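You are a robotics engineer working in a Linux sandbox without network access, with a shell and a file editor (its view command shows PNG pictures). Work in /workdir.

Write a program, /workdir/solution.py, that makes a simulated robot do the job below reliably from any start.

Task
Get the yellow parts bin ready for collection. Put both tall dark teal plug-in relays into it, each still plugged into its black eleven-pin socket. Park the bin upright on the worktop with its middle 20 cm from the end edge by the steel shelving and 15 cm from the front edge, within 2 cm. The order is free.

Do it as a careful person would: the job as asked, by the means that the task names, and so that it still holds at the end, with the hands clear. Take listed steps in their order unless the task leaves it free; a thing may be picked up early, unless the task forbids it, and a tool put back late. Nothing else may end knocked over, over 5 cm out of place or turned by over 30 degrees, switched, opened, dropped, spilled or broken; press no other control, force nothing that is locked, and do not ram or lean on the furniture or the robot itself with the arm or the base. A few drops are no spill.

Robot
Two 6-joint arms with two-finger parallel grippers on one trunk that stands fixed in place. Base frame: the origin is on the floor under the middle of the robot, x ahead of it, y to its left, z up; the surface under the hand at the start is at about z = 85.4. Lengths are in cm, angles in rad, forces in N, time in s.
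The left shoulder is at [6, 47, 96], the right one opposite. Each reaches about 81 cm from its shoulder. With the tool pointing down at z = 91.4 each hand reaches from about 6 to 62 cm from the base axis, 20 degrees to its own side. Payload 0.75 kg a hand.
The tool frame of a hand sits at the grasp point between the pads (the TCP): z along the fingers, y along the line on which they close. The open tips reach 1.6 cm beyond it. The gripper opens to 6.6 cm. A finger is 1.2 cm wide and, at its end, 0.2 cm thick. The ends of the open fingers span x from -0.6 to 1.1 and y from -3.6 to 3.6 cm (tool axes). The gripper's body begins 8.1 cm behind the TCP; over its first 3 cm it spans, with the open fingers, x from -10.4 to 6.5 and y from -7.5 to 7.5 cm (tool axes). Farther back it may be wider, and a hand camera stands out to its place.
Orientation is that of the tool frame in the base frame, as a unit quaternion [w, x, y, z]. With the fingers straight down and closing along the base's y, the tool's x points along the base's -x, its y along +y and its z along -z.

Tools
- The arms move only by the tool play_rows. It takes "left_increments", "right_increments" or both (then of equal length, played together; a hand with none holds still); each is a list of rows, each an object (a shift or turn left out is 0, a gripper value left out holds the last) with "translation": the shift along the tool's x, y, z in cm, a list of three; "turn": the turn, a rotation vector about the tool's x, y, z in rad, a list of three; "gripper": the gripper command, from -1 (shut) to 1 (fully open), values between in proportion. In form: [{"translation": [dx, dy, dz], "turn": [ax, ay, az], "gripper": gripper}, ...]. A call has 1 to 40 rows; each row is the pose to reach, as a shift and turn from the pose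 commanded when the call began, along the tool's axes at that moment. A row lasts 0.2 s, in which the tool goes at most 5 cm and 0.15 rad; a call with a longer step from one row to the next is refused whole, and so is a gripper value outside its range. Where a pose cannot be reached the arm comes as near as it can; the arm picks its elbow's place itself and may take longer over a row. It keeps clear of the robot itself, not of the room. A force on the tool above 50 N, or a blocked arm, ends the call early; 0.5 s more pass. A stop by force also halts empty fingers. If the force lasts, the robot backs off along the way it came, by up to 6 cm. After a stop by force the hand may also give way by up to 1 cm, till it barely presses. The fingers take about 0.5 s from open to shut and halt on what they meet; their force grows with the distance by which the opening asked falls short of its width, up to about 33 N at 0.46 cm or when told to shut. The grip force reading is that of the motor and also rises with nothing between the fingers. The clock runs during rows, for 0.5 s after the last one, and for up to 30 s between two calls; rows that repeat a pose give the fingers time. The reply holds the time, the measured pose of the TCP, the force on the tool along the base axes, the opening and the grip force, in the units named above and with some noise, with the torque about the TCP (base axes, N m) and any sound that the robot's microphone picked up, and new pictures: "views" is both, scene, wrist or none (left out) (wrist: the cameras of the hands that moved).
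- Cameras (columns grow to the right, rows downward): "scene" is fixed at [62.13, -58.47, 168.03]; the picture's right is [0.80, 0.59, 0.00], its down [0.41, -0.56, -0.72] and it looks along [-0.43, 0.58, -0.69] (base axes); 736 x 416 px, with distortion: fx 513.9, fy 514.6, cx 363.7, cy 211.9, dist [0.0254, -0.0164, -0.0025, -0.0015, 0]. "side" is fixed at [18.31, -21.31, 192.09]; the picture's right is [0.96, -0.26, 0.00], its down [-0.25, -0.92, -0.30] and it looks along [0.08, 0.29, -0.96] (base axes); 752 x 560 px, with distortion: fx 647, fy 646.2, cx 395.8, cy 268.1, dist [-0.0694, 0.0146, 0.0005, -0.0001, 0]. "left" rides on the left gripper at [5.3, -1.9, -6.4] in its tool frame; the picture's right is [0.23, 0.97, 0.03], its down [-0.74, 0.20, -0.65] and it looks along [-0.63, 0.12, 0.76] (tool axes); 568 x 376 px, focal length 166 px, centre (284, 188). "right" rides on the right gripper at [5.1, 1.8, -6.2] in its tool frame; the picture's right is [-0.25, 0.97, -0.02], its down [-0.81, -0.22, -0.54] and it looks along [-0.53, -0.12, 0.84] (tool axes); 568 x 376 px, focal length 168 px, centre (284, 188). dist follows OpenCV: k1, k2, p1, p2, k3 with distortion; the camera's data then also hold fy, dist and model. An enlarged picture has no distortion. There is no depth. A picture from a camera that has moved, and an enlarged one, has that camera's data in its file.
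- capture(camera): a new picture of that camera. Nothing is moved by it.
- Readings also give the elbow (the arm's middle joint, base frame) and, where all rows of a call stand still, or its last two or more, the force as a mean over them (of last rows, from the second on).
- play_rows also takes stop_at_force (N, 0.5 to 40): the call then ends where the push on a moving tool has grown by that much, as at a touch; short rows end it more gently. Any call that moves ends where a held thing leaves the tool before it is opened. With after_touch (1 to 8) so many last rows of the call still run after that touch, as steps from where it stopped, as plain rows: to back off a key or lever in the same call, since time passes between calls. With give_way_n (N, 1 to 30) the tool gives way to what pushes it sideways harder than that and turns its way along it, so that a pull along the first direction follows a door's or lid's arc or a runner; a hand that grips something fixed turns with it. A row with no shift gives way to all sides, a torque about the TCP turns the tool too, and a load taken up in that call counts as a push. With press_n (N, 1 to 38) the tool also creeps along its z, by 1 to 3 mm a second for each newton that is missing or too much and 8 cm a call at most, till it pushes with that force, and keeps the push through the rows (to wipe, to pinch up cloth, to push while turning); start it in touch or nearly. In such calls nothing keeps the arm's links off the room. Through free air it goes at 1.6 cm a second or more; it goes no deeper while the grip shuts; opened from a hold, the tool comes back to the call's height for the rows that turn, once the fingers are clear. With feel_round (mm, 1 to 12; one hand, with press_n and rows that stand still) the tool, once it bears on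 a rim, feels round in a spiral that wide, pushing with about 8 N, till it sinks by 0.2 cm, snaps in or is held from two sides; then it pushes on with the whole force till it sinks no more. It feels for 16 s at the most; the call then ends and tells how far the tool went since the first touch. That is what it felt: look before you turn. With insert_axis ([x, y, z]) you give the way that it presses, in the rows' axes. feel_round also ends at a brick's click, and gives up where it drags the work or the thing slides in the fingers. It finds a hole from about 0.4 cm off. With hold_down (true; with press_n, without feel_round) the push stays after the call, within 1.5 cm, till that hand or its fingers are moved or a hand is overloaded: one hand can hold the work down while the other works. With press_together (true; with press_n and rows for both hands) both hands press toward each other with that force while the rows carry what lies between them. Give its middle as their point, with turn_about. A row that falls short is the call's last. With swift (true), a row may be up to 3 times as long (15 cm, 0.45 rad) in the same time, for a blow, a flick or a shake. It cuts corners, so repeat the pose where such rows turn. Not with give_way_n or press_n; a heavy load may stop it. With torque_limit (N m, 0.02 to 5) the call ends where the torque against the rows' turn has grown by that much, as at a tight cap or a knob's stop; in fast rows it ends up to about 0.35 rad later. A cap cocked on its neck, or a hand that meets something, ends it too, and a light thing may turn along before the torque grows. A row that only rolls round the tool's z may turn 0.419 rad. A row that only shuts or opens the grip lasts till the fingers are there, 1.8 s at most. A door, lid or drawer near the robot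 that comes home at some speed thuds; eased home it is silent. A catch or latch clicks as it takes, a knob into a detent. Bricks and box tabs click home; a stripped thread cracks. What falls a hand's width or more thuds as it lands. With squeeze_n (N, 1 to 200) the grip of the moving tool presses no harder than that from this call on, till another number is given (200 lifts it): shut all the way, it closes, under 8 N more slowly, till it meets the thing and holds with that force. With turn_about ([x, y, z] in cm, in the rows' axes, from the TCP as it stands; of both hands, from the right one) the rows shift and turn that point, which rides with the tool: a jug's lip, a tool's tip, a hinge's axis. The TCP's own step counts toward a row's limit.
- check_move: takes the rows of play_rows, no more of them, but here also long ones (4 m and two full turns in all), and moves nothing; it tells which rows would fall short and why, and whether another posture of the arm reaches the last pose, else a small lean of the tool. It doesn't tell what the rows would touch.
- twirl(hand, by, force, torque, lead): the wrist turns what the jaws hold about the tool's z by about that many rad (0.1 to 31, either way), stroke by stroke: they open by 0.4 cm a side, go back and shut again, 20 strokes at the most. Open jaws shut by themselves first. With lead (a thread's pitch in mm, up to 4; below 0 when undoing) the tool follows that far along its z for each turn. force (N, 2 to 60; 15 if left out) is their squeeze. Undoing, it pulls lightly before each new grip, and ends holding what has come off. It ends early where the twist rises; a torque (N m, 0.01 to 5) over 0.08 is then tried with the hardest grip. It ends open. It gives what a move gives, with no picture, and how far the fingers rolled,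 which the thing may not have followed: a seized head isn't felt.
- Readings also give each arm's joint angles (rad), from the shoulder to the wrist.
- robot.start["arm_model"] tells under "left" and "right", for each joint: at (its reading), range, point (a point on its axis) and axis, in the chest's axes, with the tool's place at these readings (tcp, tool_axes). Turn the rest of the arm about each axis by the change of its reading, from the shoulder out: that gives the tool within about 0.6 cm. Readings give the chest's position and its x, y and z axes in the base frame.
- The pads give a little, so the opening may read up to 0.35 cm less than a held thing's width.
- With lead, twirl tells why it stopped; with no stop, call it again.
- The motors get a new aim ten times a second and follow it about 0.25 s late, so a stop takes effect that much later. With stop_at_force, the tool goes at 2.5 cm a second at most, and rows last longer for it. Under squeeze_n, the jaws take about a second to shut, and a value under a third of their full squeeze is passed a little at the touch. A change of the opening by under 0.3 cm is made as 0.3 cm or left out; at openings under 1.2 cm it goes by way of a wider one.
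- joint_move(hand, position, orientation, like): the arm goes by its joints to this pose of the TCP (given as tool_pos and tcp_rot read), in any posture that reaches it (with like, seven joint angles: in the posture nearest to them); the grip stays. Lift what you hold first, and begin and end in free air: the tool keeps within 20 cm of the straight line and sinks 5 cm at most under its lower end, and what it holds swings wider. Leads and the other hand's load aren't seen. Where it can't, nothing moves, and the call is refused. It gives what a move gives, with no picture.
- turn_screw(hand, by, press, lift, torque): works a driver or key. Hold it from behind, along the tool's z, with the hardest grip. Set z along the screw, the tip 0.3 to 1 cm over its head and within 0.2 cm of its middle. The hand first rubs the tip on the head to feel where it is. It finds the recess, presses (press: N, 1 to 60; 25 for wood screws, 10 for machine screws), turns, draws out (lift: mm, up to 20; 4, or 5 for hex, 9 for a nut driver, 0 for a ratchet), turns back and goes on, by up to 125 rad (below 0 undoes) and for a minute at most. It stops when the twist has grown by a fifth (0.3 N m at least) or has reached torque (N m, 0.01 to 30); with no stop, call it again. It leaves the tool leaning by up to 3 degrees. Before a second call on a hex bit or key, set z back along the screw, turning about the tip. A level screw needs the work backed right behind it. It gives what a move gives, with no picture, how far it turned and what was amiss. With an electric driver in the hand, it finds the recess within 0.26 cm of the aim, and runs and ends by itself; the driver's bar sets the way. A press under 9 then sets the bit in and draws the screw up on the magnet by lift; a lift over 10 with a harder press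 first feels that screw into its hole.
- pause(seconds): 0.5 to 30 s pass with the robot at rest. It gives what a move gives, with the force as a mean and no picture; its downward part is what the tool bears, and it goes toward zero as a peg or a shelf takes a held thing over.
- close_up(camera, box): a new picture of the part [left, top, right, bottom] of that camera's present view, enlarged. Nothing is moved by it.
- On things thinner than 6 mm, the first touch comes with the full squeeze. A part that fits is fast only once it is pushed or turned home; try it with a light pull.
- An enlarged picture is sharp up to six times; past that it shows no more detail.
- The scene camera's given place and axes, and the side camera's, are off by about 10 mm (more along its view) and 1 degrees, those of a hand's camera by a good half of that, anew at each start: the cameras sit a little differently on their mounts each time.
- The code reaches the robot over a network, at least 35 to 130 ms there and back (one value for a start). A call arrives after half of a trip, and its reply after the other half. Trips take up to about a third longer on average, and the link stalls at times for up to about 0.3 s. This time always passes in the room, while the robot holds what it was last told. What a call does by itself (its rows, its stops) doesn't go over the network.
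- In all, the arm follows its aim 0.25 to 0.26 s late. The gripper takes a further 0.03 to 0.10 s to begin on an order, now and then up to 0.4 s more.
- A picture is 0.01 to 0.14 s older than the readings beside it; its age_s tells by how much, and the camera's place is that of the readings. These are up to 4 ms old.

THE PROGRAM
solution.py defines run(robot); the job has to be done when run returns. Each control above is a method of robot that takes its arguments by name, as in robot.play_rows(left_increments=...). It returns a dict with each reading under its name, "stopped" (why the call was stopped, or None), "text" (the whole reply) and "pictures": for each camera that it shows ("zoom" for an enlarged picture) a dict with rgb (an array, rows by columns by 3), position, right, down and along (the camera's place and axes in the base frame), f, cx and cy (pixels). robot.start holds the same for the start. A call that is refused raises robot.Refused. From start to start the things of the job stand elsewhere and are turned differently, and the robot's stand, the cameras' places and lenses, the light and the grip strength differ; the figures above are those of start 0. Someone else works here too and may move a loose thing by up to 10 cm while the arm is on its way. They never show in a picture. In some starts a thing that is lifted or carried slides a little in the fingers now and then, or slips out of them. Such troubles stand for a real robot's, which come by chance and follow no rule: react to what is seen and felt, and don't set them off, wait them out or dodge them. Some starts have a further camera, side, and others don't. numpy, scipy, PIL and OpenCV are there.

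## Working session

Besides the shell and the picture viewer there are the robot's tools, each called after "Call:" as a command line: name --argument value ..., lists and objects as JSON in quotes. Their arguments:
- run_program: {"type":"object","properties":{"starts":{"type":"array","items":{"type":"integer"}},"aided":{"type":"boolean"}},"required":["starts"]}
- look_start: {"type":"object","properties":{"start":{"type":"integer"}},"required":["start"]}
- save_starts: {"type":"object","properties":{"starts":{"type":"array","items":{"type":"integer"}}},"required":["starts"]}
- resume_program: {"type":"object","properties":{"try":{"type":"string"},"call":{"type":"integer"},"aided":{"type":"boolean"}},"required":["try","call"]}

Start 0 reads:
time_s: 0.0
left_tool_pos: [25.78, 13.39, 118.65]
left_tcp_rot: [-0.004, 0.001, 1.0, 0.005]
left_contact_force: [0.2, 0.2, 0.4]
left_torque: [-0.03, -0.01, -0.02]
left_finger_gap: 6.6
left_grip_force: 0.1
left_joint angles: [1.038, 0.255, 0.0, 0.789, 0.002, 2.112, 1.037]
left_elbow: [12.8, 35.5, 123.5]
right_tool_pos: [29.99, -47.03, 115.78]
right_tcp_rot: [-0.004, 0.002, 1.0, 0.0]
right_contact_force: [0.3, 0.2, 0.6]
right_torque: [0.02, 0.01, 0.03]
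right_finger_gap: 6.6
right_grip_force: 0.1
right_joint angles: [-0.002, -0.337, 0.0, 1.587, 0.0, 1.901, 0.0]
right_elbow: [1.71, -47.0, 126.29]
chest position: [-0.02, 0.01, 95.99]
chest axes: [[1.0, 0.0, 0.0], [0.0, 1.0, 0.0], [0.0, 0.0, 1.0]]
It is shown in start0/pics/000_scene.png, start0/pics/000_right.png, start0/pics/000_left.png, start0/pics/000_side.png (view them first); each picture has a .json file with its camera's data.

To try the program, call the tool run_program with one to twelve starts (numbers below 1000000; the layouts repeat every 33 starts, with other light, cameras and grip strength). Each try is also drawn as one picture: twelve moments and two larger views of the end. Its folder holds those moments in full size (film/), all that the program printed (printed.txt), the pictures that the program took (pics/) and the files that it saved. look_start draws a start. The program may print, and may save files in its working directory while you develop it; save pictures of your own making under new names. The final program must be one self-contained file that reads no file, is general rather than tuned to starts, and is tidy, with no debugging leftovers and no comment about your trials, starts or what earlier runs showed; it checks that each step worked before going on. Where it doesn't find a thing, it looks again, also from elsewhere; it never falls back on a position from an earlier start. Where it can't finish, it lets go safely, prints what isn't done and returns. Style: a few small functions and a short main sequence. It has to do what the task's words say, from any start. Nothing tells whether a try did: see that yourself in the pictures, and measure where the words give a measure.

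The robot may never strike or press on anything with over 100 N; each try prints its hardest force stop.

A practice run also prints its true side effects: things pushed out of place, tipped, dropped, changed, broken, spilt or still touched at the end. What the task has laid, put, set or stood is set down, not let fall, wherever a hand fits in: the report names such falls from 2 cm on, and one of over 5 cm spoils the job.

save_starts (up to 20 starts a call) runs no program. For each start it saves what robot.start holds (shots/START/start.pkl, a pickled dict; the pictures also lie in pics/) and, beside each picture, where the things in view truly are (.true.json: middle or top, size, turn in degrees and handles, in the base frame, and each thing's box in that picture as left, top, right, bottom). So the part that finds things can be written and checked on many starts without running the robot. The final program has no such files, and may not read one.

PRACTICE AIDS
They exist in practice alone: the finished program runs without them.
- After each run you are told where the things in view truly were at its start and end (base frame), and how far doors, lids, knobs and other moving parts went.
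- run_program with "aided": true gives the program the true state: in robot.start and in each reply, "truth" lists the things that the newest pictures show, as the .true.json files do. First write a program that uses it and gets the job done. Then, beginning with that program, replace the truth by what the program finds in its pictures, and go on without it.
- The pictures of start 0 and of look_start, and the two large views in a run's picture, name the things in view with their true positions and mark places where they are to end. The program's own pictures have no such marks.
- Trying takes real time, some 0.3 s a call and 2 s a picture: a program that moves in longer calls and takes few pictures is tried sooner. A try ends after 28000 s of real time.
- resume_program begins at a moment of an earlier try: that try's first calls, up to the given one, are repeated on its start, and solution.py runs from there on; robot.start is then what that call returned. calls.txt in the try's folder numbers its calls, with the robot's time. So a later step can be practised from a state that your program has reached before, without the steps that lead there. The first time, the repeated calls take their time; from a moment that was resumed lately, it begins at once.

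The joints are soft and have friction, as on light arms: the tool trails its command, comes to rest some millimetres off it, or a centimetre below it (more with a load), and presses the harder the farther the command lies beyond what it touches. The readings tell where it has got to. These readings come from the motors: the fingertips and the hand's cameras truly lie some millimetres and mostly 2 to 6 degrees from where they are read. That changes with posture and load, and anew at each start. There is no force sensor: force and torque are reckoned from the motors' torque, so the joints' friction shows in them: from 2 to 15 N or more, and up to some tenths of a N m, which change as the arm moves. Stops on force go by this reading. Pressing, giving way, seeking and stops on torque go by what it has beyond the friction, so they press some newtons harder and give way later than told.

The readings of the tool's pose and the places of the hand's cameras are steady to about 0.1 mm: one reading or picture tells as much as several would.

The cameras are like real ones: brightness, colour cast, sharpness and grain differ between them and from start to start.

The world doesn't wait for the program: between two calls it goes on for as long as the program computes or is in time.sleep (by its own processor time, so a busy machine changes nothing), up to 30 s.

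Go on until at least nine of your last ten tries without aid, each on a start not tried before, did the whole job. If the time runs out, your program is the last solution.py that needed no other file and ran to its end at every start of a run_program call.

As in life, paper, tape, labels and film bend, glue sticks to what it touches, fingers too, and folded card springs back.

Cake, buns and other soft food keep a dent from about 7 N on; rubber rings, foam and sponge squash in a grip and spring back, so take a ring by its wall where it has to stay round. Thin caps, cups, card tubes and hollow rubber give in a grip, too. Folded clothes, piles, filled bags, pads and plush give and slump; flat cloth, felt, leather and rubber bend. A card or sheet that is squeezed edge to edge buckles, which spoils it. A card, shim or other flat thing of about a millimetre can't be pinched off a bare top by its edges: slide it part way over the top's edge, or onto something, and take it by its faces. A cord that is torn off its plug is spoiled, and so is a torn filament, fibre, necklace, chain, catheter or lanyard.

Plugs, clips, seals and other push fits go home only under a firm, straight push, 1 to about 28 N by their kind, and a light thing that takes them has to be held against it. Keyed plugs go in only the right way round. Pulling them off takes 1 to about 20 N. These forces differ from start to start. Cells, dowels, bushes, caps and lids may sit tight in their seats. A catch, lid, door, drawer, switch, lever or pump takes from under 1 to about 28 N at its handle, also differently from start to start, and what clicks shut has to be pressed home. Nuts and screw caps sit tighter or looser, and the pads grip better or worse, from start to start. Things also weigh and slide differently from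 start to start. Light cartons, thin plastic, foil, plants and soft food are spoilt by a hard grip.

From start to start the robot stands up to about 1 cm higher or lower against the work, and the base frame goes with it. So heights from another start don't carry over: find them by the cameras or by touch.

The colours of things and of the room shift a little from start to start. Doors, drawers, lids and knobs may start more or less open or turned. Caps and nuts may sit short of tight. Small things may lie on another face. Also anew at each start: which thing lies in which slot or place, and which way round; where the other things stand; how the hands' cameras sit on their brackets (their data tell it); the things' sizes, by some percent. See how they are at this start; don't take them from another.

```bash
cd /workdir && ls -laR . | head -50 && for f in start0/pics/*.json; do echo $f; cat $f; echo; done; nproc; free -g; python3 -V; pip list 2>/dev/null | head -50
```

```text
.:
total 16
drwxr-xr-x  4 agent agent 4096 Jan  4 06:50 .
drwxr-xr-x 22 root  root  4096 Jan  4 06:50 ..
drwxr-xr-x  2 agent agent 4096 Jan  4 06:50 pics
drwxr-xr-x  3 agent agent 4096 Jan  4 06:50 start0

./pics:
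total 8
drwxr-xr-x 2 agent agent 4096 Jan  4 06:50 .
drwxr-xr-x 4 agent agent 4096 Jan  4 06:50 ..

./start0:
total 12
drwxr-xr-x 3 agent agent 4096 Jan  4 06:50 .
drwxr-xr-x 4 agent agent 4096 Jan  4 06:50 ..
drwxr-xr-x 2 agent agent 4096 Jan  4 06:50 pics

./start0/pics:
total 1872
drwxr-xr-x 2 agent agent   4096 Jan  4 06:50 .
drwxr-xr-x 3 agent agent   4096 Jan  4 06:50 ..
-rw-r--r-- 1 agent agent    196 Jan  1  1970 000_left.json
-rw-r--r-- 1 agent agent 351542 Jan  1  1970 000_left.png
-rw-r--r-- 1 agent agent    198 Jan  1  1970 000_right.json
-rw-r--r-- 1 agent agent 368914 Jan  1  1970 000_right.png
-rw-r--r-- 1 agent agent    275 Jan  1  1970 000_scene.json
-rw-r--r-- 1 agent agent 533173 Jan  1  1970 000_scene.png
-rw-r--r-- 1 agent agent    276 Jan  1  1970 000_side.json
-rw-r--r-- 1 agent agent 630145 Jan  1  1970 000_side.png
start0/pics/000_left.json
{"position": [20.52, 11.37, 125.02], "right": [-0.2313, 0.9726, -0.0225], "down": [0.7411, 0.1912, 0.6436], "along": [0.6302, 0.1321, -0.7651], "f": 166.4, "cx": 284.0, "cy": 188.0, "age_s": 0.03}
start0/pics/000_right.json
{"position": [25.07, -45.12, 121.86], "right": [0.2566, 0.9664, 0.0147], "down": [0.8149, -0.2245, 0.5343], "along": [0.5196, -0.1251, -0.8452], "f": 168.4, "cx": 284.0, "cy": 188.0, "age_s": 0.043}
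start0/pics/000_scene.json
{"position": [62.13, -58.47, 168.03], "right": [0.8045, 0.5939, 0.0], "down": [0.4113, -0.5571, -0.7215], "along": [-0.4285, 0.5804, -0.6925], "f": 513.9, "cx": 363.7, "cy": 211.9, "fy": 514.6, "dist": [0.0254, -0.0164, -0.0025, -0.0015, 0], "model": "radial", "age_s": 0.03}
start0/pics/000_side.json
{"position": [18.31, -21.31, 192.09], "right": [0.9644, -0.2643, 0.0], "down": [-0.2525, -0.9213, -0.2956], "along": [0.0781, 0.2851, -0.9553], "f": 647.0, "cx": 395.8, "cy": 268.1, "fy": 646.2, "dist": [-0.0694, 0.0146, 0.0005, -0.0001, 0], "model": "radial", "age_s": 0.044}
2
               total        used        free      shared  buff/cache   available
Mem:               3           0           3           0           0           3
Swap:              0           0           0
Python 3.13.15
```

View /workdir/start0/pics/000_scene.png

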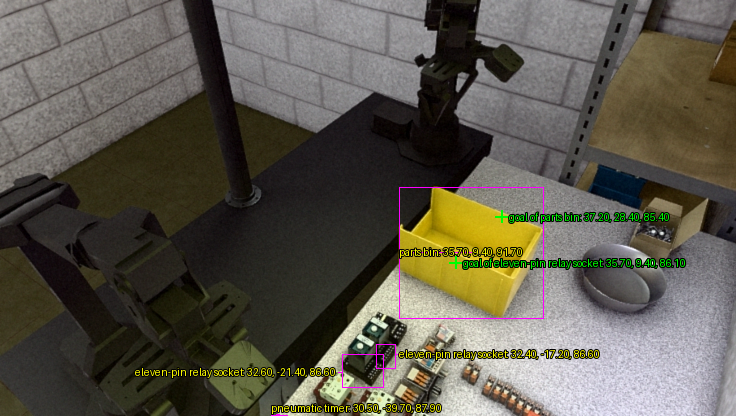

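View /workdir/start0/pics/000_side.png

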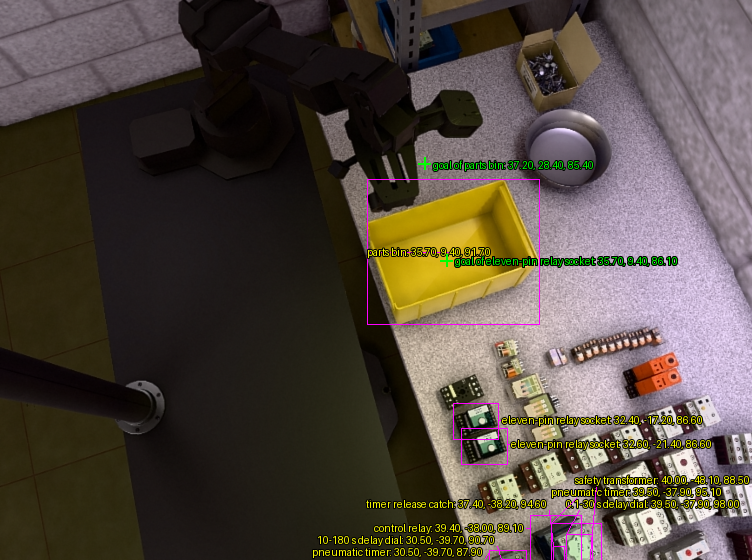

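View /workdir/start0/pics/000_left.png

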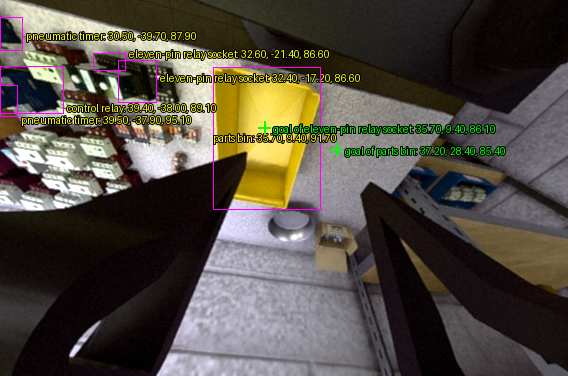

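View /workdir/start0/pics/000_right.png

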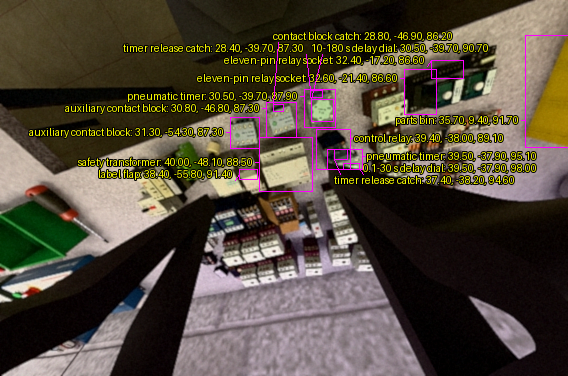

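Call:
save_starts --starts '[0,1,2,3,4,5,6,7,8,9,10,11,12,13,14,15,16,17,18,19]'

```text
shots/0: start.pkl, pics/000_scene.true.json, pics/000_right.true.json, pics/000_left.true.json, pics/000_side.true.json
shots/1: start.pkl, pics/000_scene.true.json, pics/000_right.true.json, pics/000_left.true.json, pics/000_side.true.json
shots/2: start.pkl, pics/000_scene.true.json, pics/000_right.true.json, pics/000_left.true.json, pics/000_side.true.json
shots/3: start.pkl, pics/000_scene.true.json, pics/000_right.true.json, pics/000_left.true.json, pics/000_side.true.json
shots/4: start.pkl, pics/000_scene.true.json, pics/000_right.true.json, pics/000_left.true.json, pics/000_side.true.json
shots/5: start.pkl, pics/000_scene.true.json, pics/000_right.true.json, pics/000_left.true.json, pics/000_side.true.json
shots/6: start.pkl, pics/000_scene.true.json, pics/000_right.true.json, pics/000_left.true.json, pics/000_side.true.json
shots/7: start.pkl, pics/000_scene.true.json, pics/000_right.true.json, pics/000_left.true.json, pics/000_side.true.json
shots/8: start.pkl, pics/000_scene.true.json, pics/000_right.true.json, pics/000_left.true.json, pics/000_side.true.json
shots/9: start.pkl, pics/000_scene.true.json, pics/000_right.true.json, pics/000_left.true.json, pics/000_side.true.json
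shots/10: start.pkl, pics/000_scene.true.json, pics/000_right.true.json, pics/000_left.true.json, pics/000_side.true.json
shots/11: start.pkl, pics/000_scene.true.json, pics/000_right.true.json, pics/000_left.true.json, pics/000_side.true.json
shots/12: start.pkl, pics/000_scene.true.json, pics/000_right.true.json, pics/000_left.true.json, pics/000_side.true.json
shots/13: start.pkl, pics/000_scene.true.json, pics/000_right.true.json, pics/000_left.true.json, pics/000_side.true.json
shots/14: start.pkl, pics/000_scene.true.json, pics/000_right.true.json, pics/000_left.true.json, pics/000_side.true.json
shots/15: start.pkl, pics/000_scene.true.json, pics/000_right.true.json, pics/000_left.true.json, pics/000_side.true.json
shots/16: start.pkl, pics/000_scene.true.json, pics/000_right.true.json, pics/000_left.true.json, pics/000_side.true.json
shots/17: start.pkl, pics/000_scene.true.json, pics/000_right.true.json, pics/000_left.true.json, pics/000_side.true.json
shots/18: start.pkl, pics/000_scene.true.json, pics/000_right.true.json, pics/000_left.true.json, pics/000_side.true.json
shots/19: start.pkl, pics/000_scene.true.json, pics/000_right.true.json, pics/000_left.true.json, pics/000_side.true.json
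```

```bash
cd /workdir && ls -R shots | head -40; for f in shots/0/pics/*.true.json; do echo $f; cat $f; echo; done | head -c 9000
```

```text
shots:
0
1
10
11
12
13
14
15
16
17
18
19
2
3
4
5
6
7
8
9

shots/0:
pics
start.pkl

shots/0/pics:
000_left.json
000_left.png
000_left.true.json
000_right.json
000_right.png
000_right.true.json
000_scene.json
000_scene.png
000_scene.true.json
000_side.json
000_side.png
000_side.true.json

shots/0/pics/000_left.true.json
{"time_s": 0.0, "things": [{"name": "eleven-pin relay socket", "centre": [32.4, -17.2, 86.6], "size": [3.7, 6.2, 2.4], "yaw": -87.0, "tilt": 0, "foot_top_z": [85.4, 87.8], "box": [118, 60, 156, 102]}, {"name": "parts bin", "centre": [35.7, 9.4, 91.7], "size": [15.0, 23.5, 12.5], "yaw": -87.0, "tilt": 0, "foot_top_z": [85.4, 97.9], "handles": [[24.3, 8.7, 91.9]], "box": [213, 67, 320, 209]}, {"name": "eleven-pin relay socket", "centre": [32.6, -21.4, 86.6], "size": [3.7, 6.2, 2.4], "yaw": -87.0, "tilt": 0, "foot_top_z": [85.4, 87.8], "box": [93, 53, 125, 70]}, {"name": "sorting worktop", "top": [55.4, -26.0, 85.4], "size": [149.0, 58.0], "yaw": -87.0}, {"name": "0.1-30 s delay dial", "centre": [39.5, -37.9, 98.0], "handles": [[39.5, -37.9, 98.2]], "moves": "turns", "axis": [0.0, 0.0, -1.0], "pivot": [39.5, -37.9, 98.2], "now": 0.0, "shut_open": [-135.0, 135.0]}, {"name": "timer release catch", "centre": [37.4, -38.2, 94.6], "handles": [[36.8, -38.3, 95.0]], "moves": "turns", "axis": [-0.14, 0.99, 0.0], "pivot": [37.7, -38.2, 95.0], "now": -0.0, "shut_open": [0.0, 16.0]}, {"name": "pneumatic timer", "centre": [39.5, -37.9, 95.1], "size": [4.3, 5.0, 4.9], "yaw": -82.0, "tilt": 0, "foot_top_z": [92.7, 97.6], "box": [0, 85, 17, 116]}, {"name": "10-180 s delay dial", "centre": [30.5, -39.7, 90.7], "handles": [[30.5, -39.7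, 90.9]], "moves": "turns", "axis": [0.0, 0.0, -1.0], "pivot": [30.5, -39.7, 90.9], "now": -0.0, "shut_open": [-135.0, 135.0]}, {"name": "label flap", "centre": [38.4, -55.8, 91.4], "handles": [[37.6, -55.9, 91.4]], "moves": "turns", "axis": [-0.07, 1.0, 0.0], "pivot": [39.1, -55.8, 91.5], "now": -0.0, "shut_open": [0.0, 100.0]}, {"name": "auxiliary contact block", "centre": [30.8, -46.8, 87.3], "size": [4.4, 4.9, 3.8], "yaw": -86.0, "tilt": 0, "foot_top_z": [85.4, 89.2]}, {"name": "pneumatic timer", "centre": [30.5, -39.7, 87.9], "size": [4.3, 5.0, 4.9], "yaw": -89.0, "tilt": 0, "foot_top_z": [85.4, 90.3], "box": [0, 17, 22, 50]}, {"name": "auxiliary contact block", "centre": [31.3, -54.3, 87.3], "size": [4.4, 4.9, 3.8], "yaw": -96.0, "tilt": 0, "foot_top_z": [85.4, 89.2]}, {"name": "safety transformer", "centre": [40.0, -48.1, 88.5], "size": [8.9, 9.0, 6.2], "yaw": -88.0, "tilt": 0, "foot_top_z": [85.4, 91.6]}, {"name": "timer release catch", "centre": [28.4, -39.7, 87.3], "handles": [[27.8, -39.7, 87.8]], "moves": "turns", "axis": [-0.02, 1.0, 0.0], "pivot": [28.7, -39.7, 87.8], "now": -0.0, "shut_open": [0.0, 16.0]}, {"name": "contact block catch", "centre": [28.8, -46.9, 86.2], "handles": [[28.4, -46.9, 86.3]], "moves": "turns", "axis": [-0.06, 1.0, 0.0], "pivot": [29.1, -46.9, 86.3], "now": -0.0, "shut_open": [0.0, 16.0]}, {"name": "control relay", "centre": [39.4, -38.0, 89.1], "size": [4.5, 7.3, 7.4], "yaw": -82.0, "tilt": 0, "foot_top_z": [85.4, 92.8], "box": [0, 66, 63, 113]}]}
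shots/0/pics/000_right.true.json
{"time_s": 0.0, "things": [{"name": "eleven-pin relay socket", "centre": [32.4, -17.2, 86.6], "size": [3.7, 6.2, 2.4], "yaw": -87.0, "tilt": 0, "foot_top_z": [85.4, 87.8], "box": [431, 60, 463, 78]}, {"name": "parts bin", "centre": [35.7, 9.4, 91.7], "size": [15.0, 23.5, 12.5], "yaw": -87.0, "tilt": 0, "foot_top_z": [85.4, 97.9], "handles": [[24.3, 8.7, 91.9]], "box": [525, 35, 568, 147]}, {"name": "eleven-pin relay socket", "centre": [32.6, -21.4, 86.6], "size": [3.7, 6.2, 2.4], "yaw": -87.0, "tilt": 0, "foot_top_z": [85.4, 87.8], "box": [404, 69, 436, 114]}, {"name": "sorting worktop", "top": [55.4, -26.0, 85.4], "size": [149.0, 58.0], "yaw": -87.0}, {"name": "0.1-30 s delay dial", "centre": [39.5, -37.9, 98.0], "handles": [[39.5, -37.9, 98.2]], "moves": "turns", "axis": [0.0, 0.0, -1.0], "pivot": [39.5, -37.9, 98.2], "now": 0.0, "shut_open": [-135.0, 135.0], "box": [343, 163, 359, 169]}, {"name": "timer release catch", "centre": [37.4, -38.2, 94.6], "handles": [[36.8, -38.3, 95.0]], "moves": "turns", "axis": [-0.14, 0.99, 0.0], "pivot": [37.7, -38.2, 95.0], "now": -0.0, "shut_open": [0.0, 16.0], "box": [334, 149, 347, 159]}, {"name": "pneumatic timer", "centre": [39.5, -37.9, 95.1], "size": [4.3, 5.0, 4.9], "yaw": -82.0, "tilt": 0, "foot_top_z": [92.7, 97.6], "box": [327, 149, 362, 169]}, {"name": "10-180 s delay dial", "centre": [30.5, -39.7, 90.7], "handles": [[30.5, -39.7, 90.9]], "moves": "turns", "axis": [0.0, 0.0, -1.0], "pivot": [30.5, -39.7, 90.9], "now": -0.0, "shut_open": [-135.0, 135.0], "box": [311, 99, 333, 121]}, {"name": "label flap", "centre": [38.4, -55.8, 91.4], "handles": [[37.6, -55.9, 91.4]], "moves": "turns", "axis": [-0.07, 1.0, 0.0], "pivot": [39.1, -55.8, 91.5], "now": -0.0, "shut_open": [0.0, 100.0], "box": [239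, 169, 257, 179]}, {"name": "auxiliary contact block", "centre": [30.8, -46.8, 87.3], "size": [4.4, 4.9, 3.8], "yaw": -86.0, "tilt": 0, "foot_top_z": [85.4, 89.2], "box": [266, 102, 296, 137]}, {"name": "pneumatic timer", "centre": [30.5, -39.7, 87.9], "size": [4.3, 5.0, 4.9], "yaw": -89.0, "tilt": 0, "foot_top_z": [85.4, 90.3], "box": [304, 89, 335, 127]}, {"name": "auxiliary contact block", "centre": [31.3, -54.3, 87.3], "size": [4.4, 4.9, 3.8], "yaw": -96.0, "tilt": 0, "foot_top_z": [85.4, 89.2], "box": [230, 117, 259, 148]}, {"name": "safety transformer", "centre": [40.0, -48.1, 88.5], "size": [8.9, 9.0, 6.2], "yaw": -88.0, "tilt": 0, "foot_top_z": [85.4, 91.6], "box": [259, 137, 312, 191]}, {"name": "timer release catch", "centre": [28.4, -39.7, 87.3], "handles": [[27.8, -39.7, 87.8]], "moves": "turns", "axis": [-0.02, 1.0, 0.0], "pivot": [28.7, -39.7, 87.8], "now": -0.0, "shut_open": [0.0, 16.0], "box": [310, 90, 322, 97]}, {"name": "contact block catch", "centre": [28.8, -46.9, 86.2], "handles": [[28.4, -46.9, 86.3]], "moves": "turns", "axis": [-0.06, 1.0, 0.0], "pivot": [29.1, -46.9, 86.3], "now": -0.0, "shut_open": [0.0, 16.0], "box": [273, 104, 283, 111]}, {"name": "control relay", "centre": [39.4, -38.0, 89.1], "size": [4.5, 7.3, 7.4], "yaw": -82.0, "tilt": 0, "foot_top_z": [85.4, 92.8], "box": [316, 129, 350, 169]}]}
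shots/0/pics/000_scene.true.json
{"time_s": 0.0, "things": [{"name": "eleven-pin relay socket", "centre": [32.4, -17.2, 86.6], "size": [3.7, 6.2, 2.4], "yaw": -87.0, "tilt": 0, "foot_top_z": [85.4, 87.8], "box": [376, 344, 395, 368]}, {"name": "parts bin", "centre": [35.7, 9.4, 91.7], "size": [15.0, 23.5, 12.5], "yaw": -87.0, "tilt": 0, "foot_top_z": [85.4, 97.9], "handles": [[24.3, 8.7, 91.9]], "box": [399, 187, 543, 318]}, {"name": "eleven-pin relay socket", "centre": [32.6, -21.4, 86.6], "size": [3.7, 6.2, 2.4], "yaw": -87.0, "tilt": 0, "foot_top_z": [85.4, 87.8], "box": [342, 354, 383, 387]}, {"name": "sorting worktop", "top": [55.4, -26.0, 85.4], "size": [149.0, 58.0], "yaw": -87.0}, {"name": "0.1-30 s delay dial", "centre": [39.5, -37.9, 98.0], "handles": [[39.5, -37.9, 98.2]], "moves": "turns", "axis": [0.0, 0.0, -1.0], "pivot": [39.5, -37.9, 98.2], "now": 0.0, "shut_open": [-135.0, 135.0]}, {"name": "timer release catch", "centre": [37.4, -38.2, 94.6], "handles": [[36.8, -38.3, 95.0]], "moves": "turns", "axis": [-0.14, 0.99, 0.0], "pivot": [37.7, -38.2, 95.0], "now": -0.0, "shut_open": [0.0, 16.0]}, {"name": "pneumatic timer", "centre": [39.5, -37.9, 95.1], "size": [4.3, 5.0, 4.9], "yaw": -82.0, "tilt": 0, "foot_top_z": [92.7, 97.6]}, {"name": "10-180 s delay dial", "centre": [30.5, -39.7, 90.7], "handles": [[30.5, -39.7, 90.9]], "moves": "turns", "axis": [0.0, 0.0, -1.0], "pivot": [30.5, -39.7, 90.9], "now": -0.0, "shut_open": [-135.0, 135.0]}, {"name": "label flap", "centre": [38.4, -55.8, 91.4], "handles": [[37.6, -55.9, 91.4]], "moves": "turns", "axis": [-0.07, 1.0, 0.0], "pivot": [39.1, -55.8, 91.5], "now": -0.0, "shut_open": [0.0, 100.0]}, {"name": "auxiliary contact block", "centre": [30.8, -46.8, 87.3], "size": [4.4, 4.9, 3.8], "yaw": -86.0, "tilt": 0, "foot_top_z":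 [85.4, 89.2]}, {"name": "pneumatic timer", "centre": [30.5, -39.7, 87.9], "size": [4.3, 5.0, 4.9], "yaw": -89.0, "tilt": 0, "foot_top_z": [85.4, 90.3], "box": [271, 415, 287, 423]}, {"name": "auxiliary contact block", "centre": [31.3, -54.3, 87.3], "size": [4.4, 4.9, 3.8], "yaw": -96.0, "tilt": 0, "foot_top_z": [85.4, 89.2]}, {"name": "safety transformer", "centre": [40.0, -48.1, 88.5], "size": [8.9, 9.0, 6.2], "yaw": -88.0, "tilt": 0, "foot_top_z": [85.4, 91.6]}, {"name": "timer release catch", "centre": [28.4, -39.7, 87.3], "handles": [[27.8, -39.7, 87.8]], "moves": "turns", "axis": [-0.02, 1.0, 0.0], "pivot": [28.7, -39.7, 87.8], "now": -0.0, "shut_open": [0.0, 16.0]}, {"name": "contact block catch", "centre": [28.8, -46.9, 86.2], "handles": [[28.4, -46.9, 86.3]], "moves": "turns", "axis": [-0.06, 1.0, 0.0], "pivot": [29.1, -46.9, 86.3], "now": -0.0, "shut_open": [0.0, 16.0]}, {"name": "control relay", "centre": [39.4, -38.0, 89.1], "size": [4.5, 7.3, 7.4], "yaw": -82.0, "tilt": 0, "foot_top_z": [85.4, 92.8]}]}
shots/0/pics/000_side.true.json
{"time_s": 0.0, "things": [{"name": "eleven-pin relay socket", "centre": [32.4, -17.2, 86
```

Call:
save_starts --starts '[20,21,22,23,24,25,26,27,28,29,30,31,32,33,34,35,36,37,38,39]'

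```text
shots/20: start.pkl, pics/000_scene.true.json, pics/000_right.true.json, pics/000_left.true.json, pics/000_side.true.json
shots/21: start.pkl, pics/000_scene.true.json, pics/000_right.true.json, pics/000_left.true.json, pics/000_side.true.json
shots/22: start.pkl, pics/000_scene.true.json, pics/000_right.true.json, pics/000_left.true.json, pics/000_side.true.json
shots/23: start.pkl, pics/000_scene.true.json, pics/000_right.true.json, pics/000_left.true.json, pics/000_side.true.json
shots/24: start.pkl, pics/000_scene.true.json, pics/000_right.true.json, pics/000_left.true.json, pics/000_side.true.json
shots/25: start.pkl, pics/000_scene.true.json, pics/000_right.true.json, pics/000_left.true.json, pics/000_side.true.json
shots/26: start.pkl, pics/000_scene.true.json, pics/000_right.true.json, pics/000_left.true.json, pics/000_side.true.json
shots/27: start.pkl, pics/000_scene.true.json, pics/000_right.true.json, pics/000_left.true.json, pics/000_side.true.json
shots/28: start.pkl, pics/000_scene.true.json, pics/000_right.true.json, pics/000_left.true.json, pics/000_side.true.json
shots/29: start.pkl, pics/000_scene.true.json, pics/000_right.true.json, pics/000_left.true.json, pics/000_side.true.json
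shots/30: start.pkl, pics/000_scene.true.json, pics/000_right.true.json, pics/000_left.true.json, pics/000_side.true.json
shots/31: start.pkl, pics/000_scene.true.json, pics/000_right.true.json, pics/000_left.true.json, pics/000_side.true.json
shots/32: start.pkl, pics/000_scene.true.json, pics/000_right.true.json, pics/000_left.true.json, pics/000_side.true.json
shots/33: start.pkl, pics/000_scene.true.json, pics/000_right.true.json, pics/000_left.true.json, pics/000_side.true.json
shots/34: start.pkl, pics/000_scene.true.json, pics/000_right.true.json, pics/000_left.true.json, pics/000_side.true.json
shots/35: start.pkl, pics/000_scene.true.json, pics/000_right.true.json, pics/000_left.true.json, pics/000_side.true.json
shots/36: start.pkl, pics/000_scene.true.json, pics/000_right.true.json, pics/000_left.true.json, pics/000_side.true.json
shots/37: start.pkl, pics/000_scene.true.json, pics/000_right.true.json, pics/000_left.true.json, pics/000_side.true.json
shots/38: start.pkl, pics/000_scene.true.json, pics/000_right.true.json, pics/000_left.true.json, pics/000_side.true.json
shots/39: start.pkl, pics/000_scene.true.json, pics/000_right.true.json, pics/000_left.true.json, pics/000_side.true.json
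```

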